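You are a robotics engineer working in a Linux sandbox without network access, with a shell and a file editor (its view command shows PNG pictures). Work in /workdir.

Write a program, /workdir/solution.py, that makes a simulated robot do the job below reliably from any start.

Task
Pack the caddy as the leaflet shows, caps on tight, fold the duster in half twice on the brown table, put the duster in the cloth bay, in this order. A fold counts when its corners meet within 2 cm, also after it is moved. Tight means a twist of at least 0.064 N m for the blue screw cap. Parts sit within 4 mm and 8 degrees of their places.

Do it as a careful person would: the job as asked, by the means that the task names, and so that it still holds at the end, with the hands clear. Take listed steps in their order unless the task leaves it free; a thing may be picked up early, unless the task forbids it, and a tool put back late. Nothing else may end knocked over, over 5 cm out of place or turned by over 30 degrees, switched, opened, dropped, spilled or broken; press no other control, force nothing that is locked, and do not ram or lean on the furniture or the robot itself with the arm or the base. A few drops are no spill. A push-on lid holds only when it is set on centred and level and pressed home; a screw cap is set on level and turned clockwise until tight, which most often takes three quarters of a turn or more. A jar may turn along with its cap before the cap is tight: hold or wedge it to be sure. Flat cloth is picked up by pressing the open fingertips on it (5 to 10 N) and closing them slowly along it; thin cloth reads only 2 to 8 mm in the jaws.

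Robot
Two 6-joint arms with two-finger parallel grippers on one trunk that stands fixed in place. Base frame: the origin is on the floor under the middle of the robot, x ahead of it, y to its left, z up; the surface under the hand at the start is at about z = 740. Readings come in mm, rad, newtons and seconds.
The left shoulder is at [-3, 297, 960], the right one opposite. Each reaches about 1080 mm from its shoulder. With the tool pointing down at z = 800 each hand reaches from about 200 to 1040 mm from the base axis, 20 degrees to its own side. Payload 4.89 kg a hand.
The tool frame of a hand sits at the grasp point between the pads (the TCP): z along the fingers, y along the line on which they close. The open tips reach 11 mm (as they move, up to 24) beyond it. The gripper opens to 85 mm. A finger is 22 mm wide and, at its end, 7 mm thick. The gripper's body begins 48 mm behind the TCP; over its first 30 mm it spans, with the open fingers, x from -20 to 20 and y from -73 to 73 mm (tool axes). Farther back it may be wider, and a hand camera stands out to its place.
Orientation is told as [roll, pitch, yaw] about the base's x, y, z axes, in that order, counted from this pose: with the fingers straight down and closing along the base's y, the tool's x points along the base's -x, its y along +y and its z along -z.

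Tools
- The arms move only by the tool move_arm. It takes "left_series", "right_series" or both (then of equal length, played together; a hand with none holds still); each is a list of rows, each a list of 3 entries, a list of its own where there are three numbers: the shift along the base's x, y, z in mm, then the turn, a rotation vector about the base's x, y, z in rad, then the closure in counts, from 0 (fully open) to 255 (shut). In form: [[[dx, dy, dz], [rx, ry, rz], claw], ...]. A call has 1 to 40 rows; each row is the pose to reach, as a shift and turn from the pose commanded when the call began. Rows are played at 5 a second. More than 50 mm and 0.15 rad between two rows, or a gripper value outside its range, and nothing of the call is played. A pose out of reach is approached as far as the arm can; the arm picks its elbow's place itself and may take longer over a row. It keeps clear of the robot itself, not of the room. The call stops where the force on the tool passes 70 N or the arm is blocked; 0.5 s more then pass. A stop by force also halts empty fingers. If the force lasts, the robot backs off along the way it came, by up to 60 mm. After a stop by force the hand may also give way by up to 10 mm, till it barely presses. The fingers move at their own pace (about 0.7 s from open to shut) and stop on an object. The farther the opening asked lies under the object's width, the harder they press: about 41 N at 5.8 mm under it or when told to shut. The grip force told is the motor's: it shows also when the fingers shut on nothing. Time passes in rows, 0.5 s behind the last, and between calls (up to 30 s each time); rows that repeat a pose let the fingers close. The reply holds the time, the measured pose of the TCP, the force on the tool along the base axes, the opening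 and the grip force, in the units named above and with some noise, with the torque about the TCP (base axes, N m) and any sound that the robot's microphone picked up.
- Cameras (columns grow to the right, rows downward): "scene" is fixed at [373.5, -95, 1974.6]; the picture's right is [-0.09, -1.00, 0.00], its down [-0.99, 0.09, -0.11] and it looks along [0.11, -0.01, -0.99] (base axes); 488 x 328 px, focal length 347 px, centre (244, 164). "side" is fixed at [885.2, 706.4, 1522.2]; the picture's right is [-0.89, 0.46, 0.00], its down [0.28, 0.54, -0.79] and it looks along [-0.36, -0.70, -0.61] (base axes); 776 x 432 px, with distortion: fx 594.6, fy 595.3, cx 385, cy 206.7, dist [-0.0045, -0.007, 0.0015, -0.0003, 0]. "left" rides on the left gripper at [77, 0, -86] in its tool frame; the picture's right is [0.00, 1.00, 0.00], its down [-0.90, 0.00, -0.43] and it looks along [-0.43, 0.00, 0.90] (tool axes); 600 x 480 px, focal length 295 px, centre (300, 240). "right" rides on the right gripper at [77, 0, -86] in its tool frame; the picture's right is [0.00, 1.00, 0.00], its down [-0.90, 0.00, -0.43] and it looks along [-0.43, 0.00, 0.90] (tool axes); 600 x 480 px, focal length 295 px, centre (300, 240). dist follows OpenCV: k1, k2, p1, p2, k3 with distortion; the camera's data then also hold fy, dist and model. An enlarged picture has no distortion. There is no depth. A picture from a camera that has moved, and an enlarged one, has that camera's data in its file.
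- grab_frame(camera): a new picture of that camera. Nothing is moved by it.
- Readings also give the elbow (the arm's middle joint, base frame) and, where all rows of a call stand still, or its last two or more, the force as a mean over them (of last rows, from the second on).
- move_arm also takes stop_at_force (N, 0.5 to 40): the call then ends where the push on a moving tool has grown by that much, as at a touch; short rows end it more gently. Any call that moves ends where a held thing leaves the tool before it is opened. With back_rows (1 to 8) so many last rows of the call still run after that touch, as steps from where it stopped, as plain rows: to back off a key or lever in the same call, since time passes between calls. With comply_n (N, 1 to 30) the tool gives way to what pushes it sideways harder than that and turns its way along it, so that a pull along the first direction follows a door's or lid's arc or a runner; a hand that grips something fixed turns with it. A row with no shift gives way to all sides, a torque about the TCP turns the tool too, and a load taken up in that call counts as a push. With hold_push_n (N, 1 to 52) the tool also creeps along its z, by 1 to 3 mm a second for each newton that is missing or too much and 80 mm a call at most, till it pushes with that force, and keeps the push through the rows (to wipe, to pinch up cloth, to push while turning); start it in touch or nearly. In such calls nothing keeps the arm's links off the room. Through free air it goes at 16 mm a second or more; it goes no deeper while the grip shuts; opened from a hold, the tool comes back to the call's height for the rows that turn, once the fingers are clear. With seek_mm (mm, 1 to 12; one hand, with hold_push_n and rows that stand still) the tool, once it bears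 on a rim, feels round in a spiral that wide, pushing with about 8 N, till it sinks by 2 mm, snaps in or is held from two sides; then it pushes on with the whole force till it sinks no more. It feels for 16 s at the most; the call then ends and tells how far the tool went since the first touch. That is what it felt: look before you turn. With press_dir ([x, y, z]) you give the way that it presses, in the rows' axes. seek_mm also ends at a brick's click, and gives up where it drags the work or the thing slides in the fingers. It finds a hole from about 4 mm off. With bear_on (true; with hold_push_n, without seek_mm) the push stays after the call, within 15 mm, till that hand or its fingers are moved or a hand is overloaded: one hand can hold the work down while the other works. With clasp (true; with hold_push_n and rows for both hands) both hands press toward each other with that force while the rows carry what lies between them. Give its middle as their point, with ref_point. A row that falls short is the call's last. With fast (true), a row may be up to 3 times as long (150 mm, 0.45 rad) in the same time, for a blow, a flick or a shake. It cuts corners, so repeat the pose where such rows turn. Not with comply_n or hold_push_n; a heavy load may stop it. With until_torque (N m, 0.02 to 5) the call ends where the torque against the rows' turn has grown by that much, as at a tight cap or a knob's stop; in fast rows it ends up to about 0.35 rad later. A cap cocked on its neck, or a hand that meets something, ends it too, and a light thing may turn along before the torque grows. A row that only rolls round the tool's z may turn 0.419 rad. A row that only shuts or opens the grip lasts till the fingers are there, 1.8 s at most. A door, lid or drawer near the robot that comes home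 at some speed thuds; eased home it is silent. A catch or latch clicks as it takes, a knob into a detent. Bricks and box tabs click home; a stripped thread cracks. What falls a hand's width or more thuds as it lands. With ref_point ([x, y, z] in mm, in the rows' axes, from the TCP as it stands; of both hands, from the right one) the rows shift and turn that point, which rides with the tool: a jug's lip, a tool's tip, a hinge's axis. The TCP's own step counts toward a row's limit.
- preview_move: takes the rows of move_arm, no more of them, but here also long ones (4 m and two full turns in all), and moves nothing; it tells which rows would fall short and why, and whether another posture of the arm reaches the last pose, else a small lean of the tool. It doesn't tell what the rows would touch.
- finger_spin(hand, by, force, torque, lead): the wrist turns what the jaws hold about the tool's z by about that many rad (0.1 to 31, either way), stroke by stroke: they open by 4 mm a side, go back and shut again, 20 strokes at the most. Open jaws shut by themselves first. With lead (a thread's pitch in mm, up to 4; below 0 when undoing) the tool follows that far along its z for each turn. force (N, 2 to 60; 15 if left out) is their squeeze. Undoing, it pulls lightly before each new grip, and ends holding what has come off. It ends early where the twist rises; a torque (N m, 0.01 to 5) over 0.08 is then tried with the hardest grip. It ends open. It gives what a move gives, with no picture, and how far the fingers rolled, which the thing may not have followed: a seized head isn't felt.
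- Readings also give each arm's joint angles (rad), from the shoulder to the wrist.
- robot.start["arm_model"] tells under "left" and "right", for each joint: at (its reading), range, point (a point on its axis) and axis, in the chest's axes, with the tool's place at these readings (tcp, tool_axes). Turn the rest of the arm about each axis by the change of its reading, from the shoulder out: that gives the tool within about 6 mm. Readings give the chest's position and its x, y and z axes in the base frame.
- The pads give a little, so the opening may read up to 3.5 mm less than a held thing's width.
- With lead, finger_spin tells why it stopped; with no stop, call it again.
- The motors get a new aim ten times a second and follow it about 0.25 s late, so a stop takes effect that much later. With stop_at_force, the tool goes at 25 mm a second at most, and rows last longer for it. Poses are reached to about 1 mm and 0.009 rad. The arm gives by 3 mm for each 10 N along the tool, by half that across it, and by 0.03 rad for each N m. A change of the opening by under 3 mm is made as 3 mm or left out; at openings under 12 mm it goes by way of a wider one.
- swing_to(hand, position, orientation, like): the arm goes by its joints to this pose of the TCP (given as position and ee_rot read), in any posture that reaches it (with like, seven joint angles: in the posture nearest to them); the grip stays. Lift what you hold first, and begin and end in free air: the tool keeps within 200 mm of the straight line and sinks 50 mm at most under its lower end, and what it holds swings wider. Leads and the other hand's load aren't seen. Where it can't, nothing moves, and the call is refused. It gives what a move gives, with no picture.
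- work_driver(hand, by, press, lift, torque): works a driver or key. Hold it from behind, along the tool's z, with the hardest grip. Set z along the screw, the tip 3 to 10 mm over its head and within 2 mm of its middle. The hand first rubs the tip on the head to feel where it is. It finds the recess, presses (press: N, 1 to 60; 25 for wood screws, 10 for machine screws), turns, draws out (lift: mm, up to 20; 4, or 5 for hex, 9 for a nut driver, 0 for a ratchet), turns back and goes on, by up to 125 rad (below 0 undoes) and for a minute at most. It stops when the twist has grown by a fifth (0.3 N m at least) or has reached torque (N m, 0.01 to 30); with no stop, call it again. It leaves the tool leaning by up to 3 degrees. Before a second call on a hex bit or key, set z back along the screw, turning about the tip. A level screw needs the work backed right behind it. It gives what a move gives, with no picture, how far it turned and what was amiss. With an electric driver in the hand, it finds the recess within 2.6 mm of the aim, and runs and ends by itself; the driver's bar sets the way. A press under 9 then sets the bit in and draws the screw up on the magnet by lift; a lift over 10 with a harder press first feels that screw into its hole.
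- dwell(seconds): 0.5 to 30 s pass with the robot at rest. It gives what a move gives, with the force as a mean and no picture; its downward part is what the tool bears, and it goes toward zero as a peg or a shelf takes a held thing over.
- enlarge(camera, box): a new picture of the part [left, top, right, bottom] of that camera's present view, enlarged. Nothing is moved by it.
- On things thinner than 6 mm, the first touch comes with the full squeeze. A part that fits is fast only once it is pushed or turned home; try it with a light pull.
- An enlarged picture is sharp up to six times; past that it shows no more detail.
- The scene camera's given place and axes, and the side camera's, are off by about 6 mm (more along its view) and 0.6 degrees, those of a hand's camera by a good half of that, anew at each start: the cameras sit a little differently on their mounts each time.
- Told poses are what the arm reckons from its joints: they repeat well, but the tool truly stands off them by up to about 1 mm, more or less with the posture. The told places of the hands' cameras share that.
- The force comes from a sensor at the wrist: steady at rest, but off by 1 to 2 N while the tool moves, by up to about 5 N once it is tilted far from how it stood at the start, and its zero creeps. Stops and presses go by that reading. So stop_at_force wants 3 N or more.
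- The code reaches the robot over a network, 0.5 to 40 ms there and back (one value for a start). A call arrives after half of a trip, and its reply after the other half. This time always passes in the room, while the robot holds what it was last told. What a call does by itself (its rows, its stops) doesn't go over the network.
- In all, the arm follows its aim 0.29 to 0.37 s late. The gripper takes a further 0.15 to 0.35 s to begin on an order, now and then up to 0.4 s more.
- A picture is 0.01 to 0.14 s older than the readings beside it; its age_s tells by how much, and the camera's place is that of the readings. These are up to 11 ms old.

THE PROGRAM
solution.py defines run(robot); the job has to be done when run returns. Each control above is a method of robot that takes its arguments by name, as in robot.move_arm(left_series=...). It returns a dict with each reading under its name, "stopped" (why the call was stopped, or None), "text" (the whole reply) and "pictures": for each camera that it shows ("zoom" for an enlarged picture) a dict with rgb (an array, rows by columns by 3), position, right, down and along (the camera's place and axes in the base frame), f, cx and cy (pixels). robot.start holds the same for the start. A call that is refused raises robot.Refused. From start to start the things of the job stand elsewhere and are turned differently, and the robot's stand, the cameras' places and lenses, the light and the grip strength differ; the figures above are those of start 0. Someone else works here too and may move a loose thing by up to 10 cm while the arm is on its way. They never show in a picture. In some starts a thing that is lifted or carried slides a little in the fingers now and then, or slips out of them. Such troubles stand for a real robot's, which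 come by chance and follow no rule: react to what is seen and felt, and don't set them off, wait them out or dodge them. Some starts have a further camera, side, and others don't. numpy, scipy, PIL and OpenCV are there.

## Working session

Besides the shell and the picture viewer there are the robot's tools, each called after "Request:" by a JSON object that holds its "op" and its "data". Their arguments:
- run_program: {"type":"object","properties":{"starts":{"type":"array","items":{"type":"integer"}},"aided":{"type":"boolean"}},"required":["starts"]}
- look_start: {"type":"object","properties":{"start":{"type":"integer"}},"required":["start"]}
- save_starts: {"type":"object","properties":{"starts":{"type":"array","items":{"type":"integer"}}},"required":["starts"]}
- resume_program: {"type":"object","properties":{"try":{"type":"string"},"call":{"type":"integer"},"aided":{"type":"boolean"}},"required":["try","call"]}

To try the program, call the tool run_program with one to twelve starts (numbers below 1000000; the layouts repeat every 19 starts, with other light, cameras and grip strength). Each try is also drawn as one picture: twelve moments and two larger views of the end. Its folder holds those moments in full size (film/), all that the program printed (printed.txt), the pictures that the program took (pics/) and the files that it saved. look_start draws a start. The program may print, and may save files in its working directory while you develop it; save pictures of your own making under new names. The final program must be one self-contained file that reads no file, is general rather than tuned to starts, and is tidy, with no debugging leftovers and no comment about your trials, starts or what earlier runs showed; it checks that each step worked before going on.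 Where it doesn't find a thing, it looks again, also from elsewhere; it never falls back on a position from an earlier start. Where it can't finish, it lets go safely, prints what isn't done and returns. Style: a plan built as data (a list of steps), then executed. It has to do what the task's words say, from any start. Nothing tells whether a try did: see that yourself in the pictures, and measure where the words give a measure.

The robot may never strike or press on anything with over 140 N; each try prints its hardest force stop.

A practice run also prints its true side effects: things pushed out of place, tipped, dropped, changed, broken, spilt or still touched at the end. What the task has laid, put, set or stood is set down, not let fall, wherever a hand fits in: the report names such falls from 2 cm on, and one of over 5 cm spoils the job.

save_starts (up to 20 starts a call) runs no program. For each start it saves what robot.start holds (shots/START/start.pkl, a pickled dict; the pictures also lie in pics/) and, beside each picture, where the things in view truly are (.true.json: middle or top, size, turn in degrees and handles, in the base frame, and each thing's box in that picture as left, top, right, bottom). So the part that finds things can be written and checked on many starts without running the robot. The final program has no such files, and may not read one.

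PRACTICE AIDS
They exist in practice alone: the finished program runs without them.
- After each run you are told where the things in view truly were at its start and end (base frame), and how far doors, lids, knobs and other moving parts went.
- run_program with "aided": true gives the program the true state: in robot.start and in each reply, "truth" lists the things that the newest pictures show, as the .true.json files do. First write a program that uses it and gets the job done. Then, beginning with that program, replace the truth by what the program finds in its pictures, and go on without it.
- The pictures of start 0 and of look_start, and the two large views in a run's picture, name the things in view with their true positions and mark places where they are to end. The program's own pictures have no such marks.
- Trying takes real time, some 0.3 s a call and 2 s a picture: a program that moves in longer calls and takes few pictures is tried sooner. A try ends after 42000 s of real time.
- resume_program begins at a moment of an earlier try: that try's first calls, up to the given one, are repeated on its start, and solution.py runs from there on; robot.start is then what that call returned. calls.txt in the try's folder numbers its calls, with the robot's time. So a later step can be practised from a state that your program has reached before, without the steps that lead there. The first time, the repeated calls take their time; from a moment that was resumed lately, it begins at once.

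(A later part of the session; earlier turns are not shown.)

```bash
cd /workdir; cat src/10_base.py src/20_shapes.py
```

```text
"""Pack the cleaning caddy as its leaflet shows, fold the duster twice and lay it in the cloth bay.

Lengths are in mm, forces in N, angles in rad unless a name says otherwise. The job is the list PLAN
at the end of this file; run() works through it, and every step checks its own result.
"""
import itertools
import math
from dataclasses import dataclass, field

import cv2
import numpy as np
from scipy.optimize import least_squares
from scipy.spatial.transform import Rotation

EX, EY, EZ = np.eye(3)
DOWN = np.diag([-1.0, 1.0, -1.0])  # tool axes with the fingers down, closing along y
TABLE_Z = 740.0                    # nominal height of the table; the survey measures it


class Failed(Exception):
    """A step did not work out."""


# ------------------------------------------------------------------------------------ geometry

def unit(v):
    v = np.asarray(v, float)
    return v / np.maximum(np.linalg.norm(v, axis=-1, keepdims=True), 1e-12)


def second(pair):
    return pair[1]


def norm(v):
    return float(np.linalg.norm(v))


def turn(rotvec):
    return Rotation.from_rotvec(rotvec).as_matrix()


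def rotvec(matrix):
    return Rotation.from_matrix(matrix).as_rotvec()


def swing(a, b):
    """The shortest rotation that takes direction a to direction b."""
    axis = np.cross(a, b)
    return turn(unit(axis) * math.atan2(norm(axis), np.dot(a, b)))


def degrees_between(a, b):
    return math.degrees(math.atan2(norm(np.cross(a, b)), np.dot(a, b)))


def tool_axes(yaw_deg, lean_deg=0.0, tilt_deg=0.0):
    """Tool pointing down, tilted toward y, leaned toward -x, then turned about the vertical."""
    return Rotation.from_euler("xyz", (tilt_deg, lean_deg, yaw_deg), degrees=True).as_matrix() @ DOWN


def frame_along(axis):
    """Axes with z along the given direction and a level y."""
    y = unit(np.cross(EZ, axis)) if abs(axis[2]) < 0.5 else swing(EZ, axis)[:, 1]
    return np.c_[np.cross(y, axis), y, axis]


def heading(angle_deg):
    return np.array([math.cos(math.radians(angle_deg)), math.sin(math.radians(angle_deg)), 0.0])


@dataclass
class Pose:
    p: np.ndarray
    R: np.ndarray = field(default_factory=lambda: np.eye(3))

    def __matmul__(self, other):
        return Pose(self.p + self.R @ other.p, self.R @ other.R)

    @property
    def axis(self):
        return self.R[:, 2]

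    @property
    def upward(self):
        """1 if the z axis points up, -1 if it points down, 0 if it lies about level."""
        return int(self.axis[2] / 0.7)

    def inverse(self):
        return Pose(-self.R.T @ self.p, self.R.T)

    def out(self, points):
        return np.asarray(points, float) @ self.R.T + self.p

    def into(self, points):
        return (np.asarray(points, float) - self.p) @ self.R

    def shifted(self, by):
        return Pose(self.p + by, self.R)

    def raised(self, by):
        return self.shifted(EZ * by)

    def turned(self, matrix, pivot):
        return Pose(pivot + matrix @ (self.p - pivot), matrix @ self.R)


def box_distance(points, low, high):
    """Signed distance of points from an axis-parallel box."""
    q = np.maximum(np.subtract(low, points), np.subtract(points, high))
    return np.linalg.norm(np.maximum(q, 0), axis=-1) + np.minimum(q.max(axis=-1), 0)


def circle(centre, radius, count):
    """Points and tangents of a level circle."""
    a = np.linspace(0, 2 * math.pi, count, endpoint=False)
    c, s, zero = np.cos(a), np.sin(a), np.zeros(count)
    return np.c_[c, s, zero] * radius + centre, np.c_[-s, c, zero]


def line(a, b, count):
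    """Points and tangents of a straight edge, short of its ends."""
    a, b = np.array(a, float), np.array(b, float)
    return a + (np.arange(count)[:, None] + 0.5) / count * (b - a), np.tile(unit(b - a), (count, 1))


def stack(curves):
    return np.vstack([c[0] for c in curves]), np.vstack([c[1] for c in curves])


# -------------------------------------------------------------------------------------- shapes

class Lathe:
    """A round part. Its outline lists (height, radius, colour of the band that begins there, sharp edge)."""

    def __init__(self, *outline):
        rows = [(0.0, 0.0, outline[0][2], False), *outline, (outline[-1][0], 0.0, None, False)]
        self.z, self.r = (np.array([row[i] for row in rows], float) for i in (0, 1))
        self.colours, self.sharp = [row[2] for row in rows[:-1]], [row[3] for row in rows]
        self.dz, self.dr = np.diff(self.z), np.diff(self.r)
        self.height, self.radius = self.z[-1], self.r.max()
        self.skin = self._skin()
        heights = np.linspace(0, self.height, int(self.height / 8) + 2)
        self.rings = np.vstack([circle(EZ * z, self.radius_at(np.clip(z, 0.1, self.height - 0.1)), 10)[0] for z in heights])

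    def _skin(self):
        """Points spread over the coloured surface, with their normals, areas and colours."""
        points, normals, areas, colours = [], [], [], []
        for i, colour in enumerate(self.colours):
            length = math.hypot(self.dz[i], self.dr[i])
            if colour is None or length < 2.5:
                continue
            rings = max(1, round(length / 11))
            for t in (np.arange(rings) + 0.5) / rings:
                radius = self.r[i] + t * self.dr[i]
                count = max(6, round(radius * 0.7))
                ring, _ = circle(np.zeros(3), 1.0, count)
                points.append(ring * max(radius - 3, radius / 2) + EZ * (self.z[i] + t * self.dz[i]))
                normals.append((ring * self.dz[i] - EZ * self.dr[i]) / length)
                areas += [radius * length / rings / count] * count
                colours += [colour] * count
        return np.vstack(points), np.vstack(normals), np.array(areas), np.array(colours)

    def radius_at(self, z):
        return np.interp(z, self.z + np.arange(len(self.z)) * 1e-6, self.r, left=-1.0, right=-1.0)

    def distance(self, points):
        """Signed distance of points (in the part's frame) from its surface."""
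        rho, z = np.hypot(points[..., 0], points[..., 1]), points[..., 2]
        result = np.maximum(rho - self.radius, np.maximum(-z, z - self.height))
        near = result < 60
        rho, z, nearest = rho[near], z[near], np.inf
        for z0, r0, dz, dr in zip(self.z, self.r, self.dz, self.dr):
            t = np.clip(((z - z0) * dz + (rho - r0) * dr) / (dz * dz + dr * dr), 0, 1)
            nearest = np.minimum(nearest, np.hypot(z - z0 - t * dz, rho - r0 - t * dr))
        result[near] = np.where(rho < self.radius_at(z), -nearest, nearest)
        return result

    def hides(self, points, eye, margin):
        """Which points lie behind the part (grown by margin) as seen from eye."""
        ray = eye - points
        closest = ((EZ * self.height / 2 - points) * unit(ray)).sum(axis=1)
        span = math.hypot(self.height / 2, self.radius) + 2
        start, end = np.maximum(closest - span, 1.0), np.maximum(closest + span, 1.0)
        steps = start[:, None] + (end - start)[:, None] * np.linspace(0, 1, 48) ** 1.3
        probe = points[:, None] + unit(ray)[:, None] * steps[..., None]
        radius = self.radius_at(probe[..., 2])
        return ((radius > 0) & (np.hypot(probe[..., 0], probe[..., 1]) < radius + margin)).any(axis=1)

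    def contour(self, eye):
        """Points and tangents of the edges that show from eye."""
        rho, azimuth = max(math.hypot(eye[0], eye[1]), 1e-6), math.atan2(eye[1], eye[0])
        curves = []
        for i in np.flatnonzero(self.dz > 2):
            cosine = (self.r[i] + self.dr[i] / self.dz[i] * (eye[2] - self.z[i])) / rho
            for sign in (-1, 1) if abs(cosine) < 1 else ():
                a = azimuth + sign * math.acos(cosine)
                ends = [(self.r[j] * math.cos(a), self.r[j] * math.sin(a), self.z[j]) for j in (i, i + 1)]
                curves.append(line(*ends, max(2, int(self.dz[i] / 2))))
        for i in range(1, len(self.z) - 1):
            points, tangents = circle(EZ * self.z[i], self.r[i], int(np.clip(self.r[i] * 3, 20, 64)))
            outward = points[:, :2] @ eye[:2] / self.r[i] - self.r[i]
            below, above = (self.dz[j] * outward - self.dr[j] * (eye[2] - self.z[i]) > 0 for j in (i - 1, i))
            keep = (below | above) if self.sharp[i] else (below ^ above)
            curves.append((points[keep], tangents[keep]))
        points, tangents = stack(curves)
        keep = ~self.hides(points, eye, -0.4)
        return points[keep], tangents[keep]


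class Squeezed:
    """A round part that the jaws have pressed to a share of its width along its y."""

    def __init__(self, shape, share):
        self.shape, self.scale = shape, np.array([1.0, share, 1.0])

    def contour(self, eye):
        points, tangents = self.shape.contour(eye / self.scale)
        return points * self.scale, tangents * self.scale


class Caddy:
    """The caddy in its own frame: origin on the table under its middle, y toward the cloth bay."""
    HALF_X, HALF_Y, DIVIDE_Y = 105.0, 180.0, -26.0
    BAY_Z, DECK_Z, RIM_Z, SOCKET_Z = 6.0, 24.0, 34.0, 52.0
    WALL = 4.0
    BAY = np.array([0.0, 77.0, BAY_Z])
    #         name: (x, y, radius, height of the mouth, height of the floor)
    SEATS = {
        "far right": (68.0, -140.0, 16.6, DECK_Z, 6.0),
        "middle right": (0.0, -140.0, 25.6, DECK_Z, 6.0),
        "middle left": (0.0, -68.0, 19.6, DECK_Z, 6.0),
        "near right": (-68.0, -140.0, 23.1, DECK_Z, 6.0),
        "near left": (-68.0, -68.0, 19.6, DECK_Z, 6.0),
        "right socket": (70.0, -92.0, 7.5, SOCKET_Z, 6.0),
        "left socket": (70.0, -48.0, 7.5, SOCKET_Z, 6.0),
    }
    SOCKET_RADIUS = 11.5
    BARE_DECK = np.array([-34.0, -46.0, DECK_Z])  # a spot between the pockets
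    TOP = np.array([(x, y, 24.0) for x in np.linspace(-97, 97, 11) for y in np.linspace(-172, 172, 17)])

    def contour(self, eye):
        x, y, d = self.HALF_X, self.HALF_Y, self.DIVIDE_Y
        curves = [circle(np.array([sx, sy, mouth]), r, int(2 * r + 12)) for sx, sy, r, mouth, _ in self.SEATS.values()]
        curves.append(line((-x, -y, self.DECK_Z), (x, -y, self.DECK_Z), 36))
        curves += [line((s, -y, self.DECK_Z), (s, d - 12, self.DECK_Z), 24) for s in (-x, x)]
        points, tangents = stack(curves)
        keep = ~self.hides(points + EZ, eye, 0.5) | (points[:, 2] > self.RIM_Z)
        return points[keep], tangents[keep]

    def hides(self, points, eye, margin):
        ray = unit(eye - points)
        probe = points[:, None] + ray[:, None] * np.arange(1.0, 70.0, 2.0)[:, None]
        return (self.distance(probe) < margin).any(axis=1)

    def floor(self, points):
        """Height of what lies under points: the table, the deck or the floor of the bay."""
        inside = (np.abs(points[..., 0]) < self.HALF_X) & (np.abs(points[..., 1]) < self.HALF_Y)
        return inside * np.where(points[..., 1] < self.DIVIDE_Y, self.DECK_Z, self.BAY_Z)

    def distance(self, points):
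        x, y, d, t = self.HALF_X, self.HALF_Y, self.DIVIDE_Y, self.WALL
        boxes = [((-x, -y, 0), (x, d, self.DECK_Z)), ((-x, d, 0), (x, y, self.BAY_Z)),
                 ((-x, d, 0), (x, d + t, self.RIM_Z)), ((-x, y - t, 0), (x, y, self.RIM_Z)),
                 ((-x, d, 0), (t - x, y, self.RIM_Z)), ((x - t, d, 0), (x, y, self.RIM_Z))]
        nearest = np.min([box_distance(points, *box) for box in boxes], axis=0)
        for sx, sy, _, mouth, _ in self.SEATS.values():
            if mouth > self.DECK_Z:
                side = np.hypot(points[..., 0] - sx, points[..., 1] - sy) - self.SOCKET_RADIUS
                nearest = np.minimum(nearest, np.maximum(side, points[..., 2] - mouth))
        return nearest


CADDY = Caddy()


@dataclass
class Part:
    """A loose part: its shape, how it is gripped, and where it is now (pose of its foot, if known)."""
    shape: Lathe
    grip_at: float        # height on the part at which the pads bear
    toe: float            # the fingers stay this far above its foot
    squeeze: float        # the jaws are told to close this far under its width
    give: float = 2.0     # the opening may read this far under its width
    stands: bool = True   # how it waits on the table: standing or lying
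    hollow: bool = False  # it is open at its foot, and has much the same outline either way up
    pose: Pose = None
    packed: bool = False  # it stands in the caddy, or sits on something that does

    @property
    def width(self):
        return 2 * float(self.shape.radius_at(self.grip_at))

    @property
    def release(self):
        """The opening at which the jaws can rise past all of it."""
        return 2 * self.shape.radius + 7

    def reversed(self, pose):
        """A pose with the part's two ends swapped."""
        return pose @ Pose(EZ * self.shape.height, DOWN)


def make_parts():
    """The parts in the order in which they are searched for: tall ones first, as they hide others."""
    def brush(handle, bristles, spread):
        return Lathe((0, 5.8, handle, 0), (1.7, 7, handle, 0), (92, 7, "grey", 1), (114, 7, bristles, 1),
                     (140, spread, None, 0))

    can = Lathe((0, 20.5, "red", 0), (2.5, 22.5, "red", 0), (82, 22.5, None, 1), (84, 21.5, "grey", 0),
                (84, 19.6, "grey", 0), (88, 19.2, "grey", 1), (94, 12.8, "grey", 0), (98, 5, None, 0), (106, 5, "grey", 1))
    blower = Lathe((0, 18.3, "orange", 0), (1, 19, "orange", 0), (20, 19, "orange", 0), (33, 24.8, "orange", 0),
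                   (45.5, 27, "orange", 0), (58, 25, "orange", 0), (70, 17, "orange", 0), (78.5, 6.5, None, 0),
                   (78.5, 4.5, None, 1), (112, 1.8, None, 0))
    tube = Lathe((0, 15.3, "green", 0), (0.7, 16, "green", 0), (66, 16, None, 1), (66, 13.8, "green", 0),
                 (74, 13.8, None, 1), (74, 12, None, 0), (77, 12, "grey", 0))
    jar = Lathe((0, 23.7, "amber", 0), (1.3, 25, "amber", 0), (36.5, 25.1, None, 1), (48, 25, "slate", 1))
    bottle = Lathe((0, 18, "pale", 0), (1, 19, "pale", 0), (60, 19, "grey", 1), (64, 18.7, "grey", 0), (71, 14.7, "grey", 0),
                   (75.5, 7.3, "grey", 0), (82, 7.3, "grey", 0), (85, 3, None, 0), (89.5, 3, None, 0))
    return {
        "spray can": Part(can, 64, 30, 8),
        "dust blower": Part(blower, 46, 26, 12, give=13),
        "swab tube": Part(tube, 48, 26, 8),
        "polish jar": Part(jar, 37, 22, 8),
        "dropper bottle": Part(bottle, 46, 26, 8, give=5),
        "red cap": Part(Lathe((0, 22, "red", 0), (28.5, 22, "red", 0), (31, 21, "red", 1)), 18, 4, 8, give=6, hollow=True),
        "green cap": Part(Lathe((0, 17, "green", 0), (14, 17, "green", 0), (16, 16.2, "green", 1)), 10, 2.5, 8, hollow=True),
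        "blue brush": Part(brush("blue", None, 10.5), 68, 52, 8, stands=False),
        "black brush": Part(brush("black", "black", 7.7), 68, 52, 8, stands=False),
        "blue cap": Part(Lathe((0, 12.2, "blue", 0), (17.5, 12.3, "blue", 0), (21, 11, "blue", 1)), 12, 3, 8, hollow=True),
    }
```

```bash
cd /workdir; cat src/30_vision.py src/40_motion.py
```

```text
# -------------------------------------------------------------------------------------- vision

#          name: (hue range in degrees, saturation range, brightness range)
COLOURS = {
    "red": ((-25, 13), (0.36, 1.0), (0.10, 1.0)),
    "orange": ((12, 33), (0.68, 1.0), (0.12, 1.0)),
    "amber": ((26, 68), (0.55, 1.0), (0.08, 1.0)),
    "yellow": ((36, 70), (0.36, 1.0), (0.15, 1.0)),
    "green": ((85, 152), (0.20, 1.0), (0.08, 1.0)),
    "teal": ((162, 200), (0.25, 1.0), (0.08, 1.0)),
    "blue": ((204, 275), (0.20, 1.0), (0.08, 1.0)),
    "brown": ((10, 38), (0.22, 0.66), (0.12, 1.0)),
    "pale": ((-60, 300), (0.0, 0.40), (0.22, 1.0)),
    "grey": ((-60, 300), (0.0, 0.26), (0.30, 1.0)),
    "slate": ((-60, 300), (0.0, 0.34), (0.0, 0.64)),
    "black": ((-60, 300), (0.0, 0.62), (0.0, 0.55)),
}
MOUNT_ARM = 300.0  # a mount's turn is kept as the shift that it makes at this distance


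class Camera:
    """A camera's place and lens; mount corrects its told place (shift and turn, own axes)."""

    def __init__(self, picture, told, mount, hand, opening):
        self.height, self.width = picture["rgb"].shape[:2]
        self.focal = np.array([picture["f"], picture.get("fy", picture["f"])], float)
        self.centre = np.array([picture["cx"], picture["cy"]], float)
        self.told, self.hand, self.opening = told, hand, opening
        self.remount(mount)

    def remount(self, mount):
        self.camera = self.told @ Pose(mount[:3], turn(mount[3:] / MOUNT_ARM))
        self.eye = self.camera.p

    def project(self, points):
        local = self.camera.into(points)
        return self.centre + self.focal * local[..., :2] / np.maximum(local[..., 2:], 1.0)

    def on_level(self, pixels, z):
        """Where the rays of pixels meet the level z."""
        flat = (np.asarray(pixels, float) - self.centre) / self.focal
        rays = np.concatenate([flat, np.ones(flat.shape[:-1] + (1,))], axis=-1) @ self.camera.R.T
        return self.eye + rays * (z - self.eye[2]) / np.minimum(rays[..., 2:], -1e-3)

    def sees(self, points, others=()):
        """Which points are in the picture and hidden neither by the gripper nor by other things."""
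        pixels = self.project(points)
        seen = ((pixels > 3) & (pixels < (self.width - 3, self.height - 3))).all(axis=-1)
        if self.hand is not None:
            eye, ends = self.hand.into(self.eye), self.hand.into(points)
            for low, high in gripper_boxes(self.opening):
                with np.errstate(divide="ignore", invalid="ignore"):
                    a, b = (low - eye) / (ends - eye), (high - eye) / (ends - eye)
                enter, leave = np.minimum(a, b).max(axis=-1), np.maximum(a, b).min(axis=-1)
                seen &= ~((enter < leave) & (enter < 1) & (leave > 0))
        for shape, pose in others:
            seen &= ~shape.hides(pose.into(points), pose.into(self.eye), 1.0)
        return seen


class View(Camera):
    """A picture with its camera."""

    def __init__(self, picture, mount=np.zeros(6), hand=None, opening=None):
        axes = Rotation.from_matrix(np.array([picture["right"], picture["down"], picture["along"]], float).T).as_matrix()
        super().__init__(picture, Pose(np.array(picture["position"], float), axes), mount, hand, opening)
        self.rgb = np.ascontiguousarray(picture["rgb"], np.uint8)
        self.tones = cv2.GaussianBlur(np.sqrt(self.rgb.astype(np.float32) + 10), (0, 0), 1.0)
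        self.hsv = cv2.cvtColor(cv2.GaussianBlur(self.rgb.astype(np.float32) / 255, (0, 0), 0.8), cv2.COLOR_RGB2HSV)
        self.masks = {}

    def mask(self, colour):
        if colour not in self.masks:
            values = ((self.hsv[..., 0] + 60) % 360 - 60, self.hsv[..., 1], self.hsv[..., 2])
            self.masks[colour] = np.all([(v >= a) & (v <= b) for v, (a, b) in zip(values, COLOURS[colour])], axis=0)
            if colour == "black":  # only what is narrow, and darker than what lies on both sides of it
                size = int(self.focal[0] * 32 / max(self.eye[2] - TABLE_Z - 20, 110)) | 1
                self.masks[colour] &= values[2] < 0.75 * cv2.morphologyEx(values[2], cv2.MORPH_CLOSE, np.ones((size, size)))
        return self.masks[colour]

    def pixels(self):
        return np.stack(np.meshgrid(np.arange(self.width), np.arange(self.height)), axis=-1) + 0.5

    def shows(self, colour, points):
        u, v = np.moveaxis(self.project(points), -1, 0)
        return self.mask(colour)[np.clip(v, 0, self.height - 1).astype(int), np.clip(u, 0, self.width - 1).astype(int)]


def finger_reach(opening):
    """How far the fingertips stand beyond the TCP."""
    return math.sqrt(57.15 ** 2 - (opening / 2 - 5.5) ** 2) - 32.8


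def gripper_boxes(opening):
    """Boxes in the tool frame that cover what the hand's camera sees of its own gripper."""
    h, t = opening / 2, finger_reach(opening)
    half = [((-12.5, h - 1, t - 42), (12.5, h + 14, t + 1.5)), ((-19, h - 3, -110), (19, h + 32, t - 37)),
            ((-21, 0, -110), (21, 75, -51))]
    mirrored = [((low[0], -high[1], low[2]), (high[0], -low[1], high[2])) for low, high in half]
    return [(np.array(low, float), np.array(high, float)) for low, high in half + mirrored]


class Edges:
    """The edge strength in a picture across a predicted contour, and how the contour moves with a pose."""
    STEP = 0.5

    def __init__(self, view, points, tangents, twists, pivot, reach_px):
        self.pixels = view.project(points)
        along = unit(view.project(points + 0.1 * tangents) - self.pixels)
        self.normals = np.c_[along[:, 1], -along[:, 0]]
        moved = points + 0.01 * (twists[:, None, :3] + np.cross(twists[:, None, 3:], points - pivot))
        self.gain = ((view.project(moved) - self.pixels) * self.normals).sum(axis=-1).T / 0.01
        offsets = np.arange(-math.ceil(reach_px) - 2, math.ceil(reach_px) + 2.01, self.STEP)
        tones = 0
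        for side in (-1.5, 0.0, 1.5):
            at = (self.pixels + side * along - 0.5)[:, None] + offsets[:, None] * self.normals[:, None]
            tones = tones + cv2.remap(view.tones, at.astype(np.float32), None, cv2.INTER_LINEAR,
                                      borderMode=cv2.BORDER_REPLICATE) / 3
        self.strength = np.linalg.norm(tones[:, 2:] - tones[:, :-2], axis=2)
        self.offsets = offsets[1:-1]

    def votes(self, moves):
        """For each trial move of the pose, how much of the contour then lies on edges."""
        index = np.rint((moves @ self.gain.T - self.offsets[0]) / self.STEP).astype(int)
        wide = cv2.dilate(np.minimum(self.strength, 0.7).astype(np.float32), np.ones((1, 5), np.uint8))
        return wide[np.arange(len(wide)), np.clip(index, 0, len(self.offsets) - 1)].sum(axis=1)

    def nearest(self, reach_px):
        """Offset in pixels of the likeliest edge at each point, and whether there is one."""
        s, rows = self.strength, np.arange(len(self.strength))
        peaks = np.where((s[:, 1:-1] >= s[:, :-2]) & (s[:, 1:-1] >= s[:, 2:]), s[:, 1:-1], 0)
        i = np.argmax(peaks * np.exp(-0.5 * (self.offsets[1:-1] / reach_px * 1.3) ** 2), axis=1) + 1
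        a, b, c = s[rows, i - 1], s[rows, i], s[rows, i + 1]
        fraction = np.clip(0.5 * (a - c) / np.minimum(a - 2 * b + c, -1e-6), -1, 1)
        return self.offsets[i] + self.STEP * fraction, peaks[rows, i - 1] > 0.14


def robust_step(gain, offsets, scale_px, prior_weight, prior_offset):
    """Least squares that gives little weight to stray edges."""
    step = np.zeros(gain.shape[1])
    for scale in (3 * scale_px, 2 * scale_px, scale_px, scale_px, scale_px):
        weight = 1 / (1 + ((offsets - gain @ step) / scale) ** 2) ** 2
        normal = (gain.T * weight) @ gain + np.diag(prior_weight)
        step = np.linalg.solve(normal, (gain.T * weight) @ offsets - prior_weight * prior_offset)
    return step


def slide(direction, span, doubt=None):
    """A freedom of a fit: shift along a direction, searched over +-span."""
    return np.r_[direction, 0, 0, 0], span, doubt or max(span, 3.0)


def tip(axis, span_deg, doubt_deg=None):
    """A freedom of a fit: turn about an axis through the pivot, searched over +-span_deg."""
    return np.r_[0, 0, 0, np.radians(axis)], span_deg, doubt_deg or max(span_deg, 2.0)


def visible_contour(view, shape, pose, others):
    points, tangents = shape.contour(pose.into(view.eye))
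    points, tangents = pose.out(points), tangents @ pose.R.T
    seen = view.sees(points, others)
    return points[seen], tangents[seen]


def fit(views, shape, pose, freedoms, others=(), pivot=None):
    """Fit a shape's contour to pictures. Gives the pose and the share of the contour that lies on edges."""
    twists, spans, doubts = (np.array(column, float) for column in zip(*freedoms))
    pivot_local = np.zeros(3) if pivot is None else pose.into(pivot)
    total, quality = np.zeros(len(twists)), 0.0
    for reach_px in (None, None, 4.0, 2.5, 2.0):
        centre, edges = pose.out(pivot_local), []
        for view in views:
            points, tangents = visible_contour(view, shape, pose, others)
            if len(points) >= 8:
                px_per_mm = view.focal[0] / max(view.camera.into(centre)[2], 30.0)
                reach = reach_px or min(4 + 1.2 * norm(spans) * px_per_mm, 160)
                edges.append(Edges(view, points, tangents, twists, centre, reach))
        if not edges:
            return pose, 0.0
        gain = np.vstack([e.gain for e in edges])
        if reach_px is None:
            halves = np.minimum(spans * np.abs(gain).mean(axis=0) / 1.2, 24 if (spans > 0).sum() < 3 else 9)
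            ticks = [np.linspace(-s, s, 2 * math.ceil(h) + 1) if h > 0 else [0.0] for s, h in zip(spans, halves)]
            moves = np.array(list(itertools.product(*ticks)))
            nearness = 1 - 0.03 * ((moves / np.maximum(spans, 1e-6)) ** 2).sum(axis=1)
            step = moves[np.argmax(sum(e.votes(moves) for e in edges) * nearness)]
            spans = spans * 0.3
        else:
            offsets, found = (np.concatenate(column) for column in zip(*(e.nearest(reach_px) for e in edges)))
            step = robust_step(gain[found], offsets[found], reach_px / 2, 4 / doubts ** 2, total)
            quality = float(np.mean(found & (np.abs(offsets - gain @ step) < 1.5)))
            total += step
        twist = step @ twists
        pose = pose.turned(turn(twist[3:]), centre).shifted(twist[:3])
    return pose, quality


def colour_match(views, shape, feet, R, others=None, spill=0.7):
    """How well a part with its foot at each of these places agrees with the colours, and how much of it shows.

    Without others, the test is the quick one: fewer points, and only the part's middle has to be in sight.
    """
    points, normals, areas, colours = (column[::3] if others is None else column for column in shape.skin)
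    points, normals = feet[:, None] + points @ R.T, normals @ R.T
    hit, seen, beyond, rim = np.zeros((4, *points.shape[:2]))
    whole = np.full(len(feet), 1e-6)
    for view in views:
        cosine = (unit(view.eye - points) * normals).sum(axis=-1)
        if others is None:
            in_sight = view.sees(points.mean(axis=1))[:, None]
        else:
            in_sight = view.sees(points.reshape(-1, 3), others).reshape(cosine.shape)
        facing, grazing = np.maximum(cosine, 0) * areas, (np.abs(cosine) < 0.4) * in_sight
        seen += facing * in_sight
        rim += grazing
        whole = np.maximum(whole, facing.sum(axis=1))
        for colour in set(colours):
            band = colours == colour
            hit[:, band] += (facing * in_sight)[:, band] * view.shows(colour, points[:, band])
            beyond[:, band] += grazing[:, band] * view.shows(colour, points[:, band] + 9 * normals[band])
    # Each colour has to show for itself, however small its band, and has to end at the part's outline.
    bands = [(hit[:, colours == c].sum(axis=1), seen[:, colours == c].sum(axis=1) + 1e-6) for c in set(colours)]
    score = np.exp(sum(np.log(0.04 + 0.96 * h / s) * np.sqrt(s) for h, s in bands) / sum(np.sqrt(s) for _, s in bands))
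    return score * (1 - spill * (beyond.sum(axis=1) / (rim.sum(axis=1) + 1)) ** 2), seen.sum(axis=1) / whole


def overlap(view, shape, pose):
    """How well the outline of a convex part of one colour covers that colour in a picture, from 0 to 1."""
    rims = np.vstack([circle(EZ * z, r, 36)[0] for z, r in zip(shape.z, shape.r)])
    hull = cv2.convexHull(view.project(pose.out(rims)).astype(np.int32))
    inside = cv2.fillConvexPoly(np.zeros((view.height, view.width), np.uint8), hull, 1)
    coloured = view.mask(shape.colours[0]) & (cv2.dilate(inside, np.ones((61, 61), np.uint8)) > 0)
    return (coloured & (inside > 0)).sum() / max((coloured | (inside > 0)).sum(), 1)


def hollowness(view, shape, pose):
    """How much darker the inside of a standing part's top looks than its rim."""
    rings = np.array([circle(EZ * shape.height, share * shape.radius, 24)[0] for share in (0.88, 0.68, 0.55)])
    pixels = (view.project(pose.out(rings)) - 0.5).astype(np.float32)
    rim, *inside = cv2.remap(np.ascontiguousarray(view.hsv[..., 2]), pixels, None, cv2.INTER_LINEAR)
    return 1 - float(np.percentile(np.mean(inside, axis=0) / (rim + 1e-3), 30))


def edge_matches(view, shape, pose):
    """Points of a fitted shape (own frame), the pixels of their edges, and the edges' normals."""
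    points, tangents = visible_contour(view, shape, pose, ())
    edges = Edges(view, points, tangents, np.zeros((1, 6)), pose.p, 3)
    offsets, found = edges.nearest(2.5)
    pixels = edges.pixels + offsets[:, None] * edges.normals
    return pose.into(points)[found], pixels[found], edges.normals[found]


def calibrate(matches, caddy, deck_z=None):
    """Solve for the camera's mount and the caddy's pose from the caddy's edges as matched in several views."""
    def caddy_at(x):
        return Pose(caddy.p + x[6:9], turn(EZ * x[9] / MOUNT_ARM) @ caddy.R)

    def residuals(x):
        pose, result = caddy_at(x), [0.3 * x[:6]]
        for view, points, pixels, normals in matches:
            view.remount(x[:6])
            result.append(((view.project(pose.out(points)) - pixels) * normals).sum(axis=1))
        if deck_z is not None:
            result.append(np.full(200, 3 * (pose.p[2] + CADDY.DECK_Z - deck_z)))
        return np.concatenate(result)

    x = least_squares(residuals, np.zeros(10)).x
    solution = least_squares(residuals, x, loss="soft_l1", f_scale=0.5)
    return solution.x[:6], caddy_at(solution.x), float(np.median(np.abs(solution.fun)))

# -------------------------------------------------------------------------------------- motion

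UPPER_ARM, FOREARM, WRIST_SIDE, WRIST_LINK, TOOL_LENGTH = 425.0, 392.0, 134.0, 100.0, 242.0
ARM_RADIUS, ROLL_LIMIT = 50.0, 2.95
COLUMN_ROOM, BEAM_ROOM = 156.0, 135.0  # the wrist keeps this far from its arm's base and from the beam that bears it
BEAM = ((-60.0, -600.0, 600.0), (120.0, 600.0, 797.0))
FINEST_SCALE = 4.0  # pixels to the mm in an enlarged picture
CAMERA_ON_HAND = Pose(np.array([77.0, 0.0, -86.0]), np.array([[0, -0.903, -0.43], [1, 0, 0], [0, -0.43, 0.903]]))


def finger_points(opening):
    """Points on the corners and outer faces of the two fingers, in the tool frame."""
    h, t = opening / 2, finger_reach(opening)
    half = [(x, h + thickness, t - back) for x in (-11, 0, 11)
            for back, thickness in ((0, 0), (0, 7), (6, 12), (15, 13.5), (25, 13.5), (36, 13.5))]
    return np.array(half + [(x, -y, z) for x, y, z in half], float)


def gripper_balls(opening):
    """Balls (x, y, z, radius) that cover the hand behind its fingers, in the tool frame."""
    h, t = opening / 2, finger_reach(opening)
    knuckle, driver = np.array([h + 17, t - 48]), np.array([52 + 0.13 * opening, -78])
    links = [(*(knuckle + s * (driver - knuckle)), 9.5) for s in (0, 0.33, 0.66, 1)]
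    links += [(h + 7, t - 46, 9.0), (h / 2 + 10, t / 2 - 58, 9.0)]
    balls = [(x, side * y, z, r) for y, z, r in links for x in (-10, 10) for side in (-1, 1)]
    balls += [(x, y, -60, 12) for x in (-9, 9) for y in (-14, 0, 14)] + [(0, y, -90, 30) for y in (-12, 12)]
    balls += [(0, 0, z, 40) for z in range(-125, -280, -30)]
    balls += [(80, 0, -99, 18), (55, 0, -110, 9), (-42, 0, -92, 18), (-42, 0, -106, 18)]
    return np.array(balls, float)


def smooth(t):
    return t * t * (3 - 2 * t)


class Hand:
    """One arm with its gripper and camera."""

    def __init__(self, robot, name):
        self.robot, self.name = robot, name
        self.inward = 1.0 if name == "right" else -1.0
        self.base = np.add(robot.start["arm_model"][name]["point"][0], robot.start["chest position"])
        self.mount = np.zeros(6)
        self.read(robot.start)
        self.claw = self.counts(self.opening)

    def read(self, reply):
        def get(key):
            return reply[f"{self.name}_{key}"]
        self.pose = Pose(np.array(get("position"), float), Rotation.from_euler("xyz", get("ee_rot")).as_matrix() @ DOWN)
        self.force, self.torque = np.array(get("force"), float), np.array(get("wrist_torque"), float)
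        self.opening, self.grip_force, self.reply = float(get("opening")), float(get("grip_force")), reply
        return reply

    @staticmethod
    def counts(opening):
        return int(np.clip(round(np.interp(opening, (0, 4.3, 25.2, 85.2), (255, 240, 180, 0))), 0, 255))

    def posture(self, p, R):
        """For tool poses: balls that cover the arm, the wrist's roll, and whether the pose is in easy reach."""
        z = R[..., :, 2]
        wrist = p - TOOL_LENGTH * z
        d = wrist - self.base
        across = np.maximum(np.hypot(d[..., 0], d[..., 1]), WRIST_SIDE + 1)
        pan = np.arctan2(d[..., 1], d[..., 0]) - self.inward * np.arcsin(WRIST_SIDE / across)
        ahead = np.stack([np.cos(pan), np.sin(pan), 0 * pan], axis=-1)
        left = np.cross(EZ, ahead)
        link = unit(np.cross(z, left))
        corner = wrist - WRIST_LINK * link
        forearm_end = corner - (WRIST_SIDE - 7) * self.inward * left
        r, h = ((forearm_end - self.base) * ahead).sum(axis=-1), forearm_end[..., 2] - self.base[2]
        span = np.maximum(np.hypot(r, h), 1.0)
        bend = np.arccos(np.clip((UPPER_ARM ** 2 + span ** 2 - FOREARM ** 2) / (2 * UPPER_ARM * span), -1, 1))
        rise = (np.arctan2(h, r) + bend)[..., None]
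        elbow = self.base + UPPER_ARM * (np.cos(rise) * ahead + np.sin(rise) * EZ)
        outer = forearm_end - 22 * self.inward * left
        centres = [a + s * (b - a) for a, b in ((wrist, corner), (corner, outer), (forearm_end, elbow))
                   for s in (0.25, 0.5, 0.75, 1.0)]
        x = R[..., :, 0]
        roll = np.arctan2((np.cross(x, link) * z).sum(axis=-1), -(x * link).sum(axis=-1))
        easy = (span < UPPER_ARM + FOREARM - 12) & (span > 138) & (r > 90) & (np.abs((z * left).sum(axis=-1)) < 0.9)
        close = np.stack(centres[:8] + [p - back * z for back in (120, 180, TOOL_LENGTH)], axis=-2)
        easy &= box_distance(close, self.base - 160 * EZ, self.base + 10 * EZ).min(axis=-1) > COLUMN_ROOM
        easy &= box_distance(close, *BEAM).min(axis=-1) > BEAM_ROOM
        return np.stack(centres, axis=-2), roll, easy & (np.abs(roll) < ROLL_LIMIT)

    def balls(self, poses, opening):
        """Centres (for each pose) and radii of balls that cover the gripper and the arm."""
        gripper = gripper_balls(opening)
        arm = self.posture(np.array([x.p for x in poses]), np.array([x.R for x in poses]))[0]
        centres = np.concatenate([[x.out(gripper[:, :3]) for x in poses], arm], axis=1)
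        return centres, np.r_[gripper[:, 3], np.full(arm.shape[1], ARM_RADIUS)]

    def gap_to(self, other, poses, opening):
        """Free room at each pose between this hand and the other one, where that is now."""
        (centres, radii), (others, sizes) = self.balls(poses, opening), other.balls([other.pose], other.opening)
        return (np.linalg.norm(centres[:, :, None] - others[0], axis=-1) - radii[:, None] - sizes).min(axis=(1, 2))

    def path(self, start, goal, step=35.0, turn_step=0.11):
        """Poses from start to goal: a straight line, turning the way round that the wrist allows."""
        q = Rotation.from_matrix(goal.R @ start.R.T).as_quat()
        spin = (2 * math.atan2(q[2], q[3]) + math.pi) % (2 * math.pi) - math.pi
        lean = rotvec(turn(-spin * EZ) @ goal.R @ start.R.T)
        for total in (spin, spin - math.copysign(2 * math.pi, spin)):
            count = max(norm(goal.p - start.p) / step, math.hypot(total, norm(lean)) / turn_step)
            count = max(1, math.ceil(1.5 * count))
            poses = [Pose(start.p + s * (goal.p - start.p), turn(s * total * EZ) @ turn(s * lean) @ start.R)
                     for s in smooth(np.arange(1, count + 1) / count)]
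            roll = self.posture(np.array([start.p] + [x.p for x in poses]), np.array([start.R] + [x.R for x in poses]))[1]
            if np.abs(np.diff(roll)).max() < math.pi:
                break
        return poses

    def rows(self, poses):
        return [[(x.p - self.pose.p).tolist(), rotvec(x.R @ self.pose.R.T).tolist(), self.claw] for x in poses]

    def play(self, rows, **options):
        return self.read(self.robot.move_arm(**{self.name + "_series": rows}, **options))

    def follow(self, poses, **options):
        """Pass through the poses, in as few calls as possible. Gives the reason of a stop, or None."""
        while poses:
            count = 0
            while count < min(len(poses), 40) and norm(rotvec(poses[count].R @ self.pose.R.T)) < 2.9:
                count += 1
            first = self.path(self.pose, poses[0], 45.0, 0.14)[:-1] if self.far_from(poses[0]) else []
            batch = (first + poses[:count])[:40]
            poses = poses[max(len(batch) - len(first), 0):]
            stopped = self.play(self.rows(batch), **options)["stopped"]
            if stopped:
                return stopped
        return None

    def far_from(self, pose):
        return norm(pose.p - self.pose.p) > 48 or norm(rotvec(pose.R @ self.pose.R.T)) > 0.145

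    def go(self, *goals, opening=None, rest=0, step=35.0, **options):
        """Move through the goals and stay there for some rows. Gives the reason of a stop, or None."""
        if opening is not None:
            self.claw = self.counts(opening)
        poses = []
        for start, goal in zip((self.pose,) + goals, goals):
            poses += self.path(start, goal, step)
        stopped = self.follow(poses + [goals[-1]] * rest, **options)
        if not stopped and (norm(goals[-1].p - self.pose.p) > 12 or self.far_from(goals[-1])):
            return "the pose was out of reach"
        return stopped

    def creep(self, shift, step, force):
        """Move straight by shift at an even pace until a touch. Tells whether there was one."""
        count = max(1, math.ceil(norm(shift) / step))
        return bool(self.follow([self.pose.shifted(shift * i / count) for i in range(1, count + 1)], stop_at_force=force))

    def stay(self, rows, **options):
        return self.play([[[0, 0, 0], [0, 0, 0], self.claw]] * rows, **options)

    def push(self, force, rows=5, **options):
        """Press straight down with a force. Gives the reply."""
        return self.stay(rows, hold_push_n=force, press_dir=[0, 0, -1], **options)

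    def ease(self):
        """Take off a push, so that the tool stays where it is when the jaws open."""
        if self.force[2] > 3:
            self.push(1, 4)

    def set_opening(self, opening, rows=4):
        self.claw = self.counts(opening)
        self.stay(rows)

    def view_from(self, pose):
        """The camera as it would be with the open hand at a pose."""
        return Camera(self.robot.start["pictures"][self.name], pose @ CAMERA_ON_HAND, self.mount, pose, 85.0)

    def look(self):
        picture = self.robot.grab_frame(camera=self.name)["pictures"][self.name]
        return View(picture, self.mount, self.pose, self.opening)

    def look_at(self, points, margin):
        """An enlarged picture of these points with a margin (mm) round them."""
        local = (self.pose @ CAMERA_ON_HAND).into(points)
        lens = self.robot.start["pictures"][self.name]
        height, width = lens["rgb"].shape[:2]
        depth = np.maximum(local[:, 2:], 20.0)
        pixels = (lens["cx"], lens["cy"]) + lens["f"] * local[:, :2] / depth
        low, high = (pixels - lens["f"] * margin / depth).min(axis=0), (pixels + lens["f"] * margin / depth).max(axis=0)
        least = max(1 / 6, lens["f"] / depth.mean() / FINEST_SCALE)
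        half = np.array([width, height]) / 2 * min(max(((high - low) / (width, height)).max(), least), 1)
        middle = np.clip((low + high) / 2, half, (width, height) - half)
        box = [int(round(v)) for v in (*(middle - half), *(middle + half))]
        return View(self.robot.enlarge(camera=self.name, box=box)["pictures"]["zoom"], self.mount, self.pose, self.opening)
```

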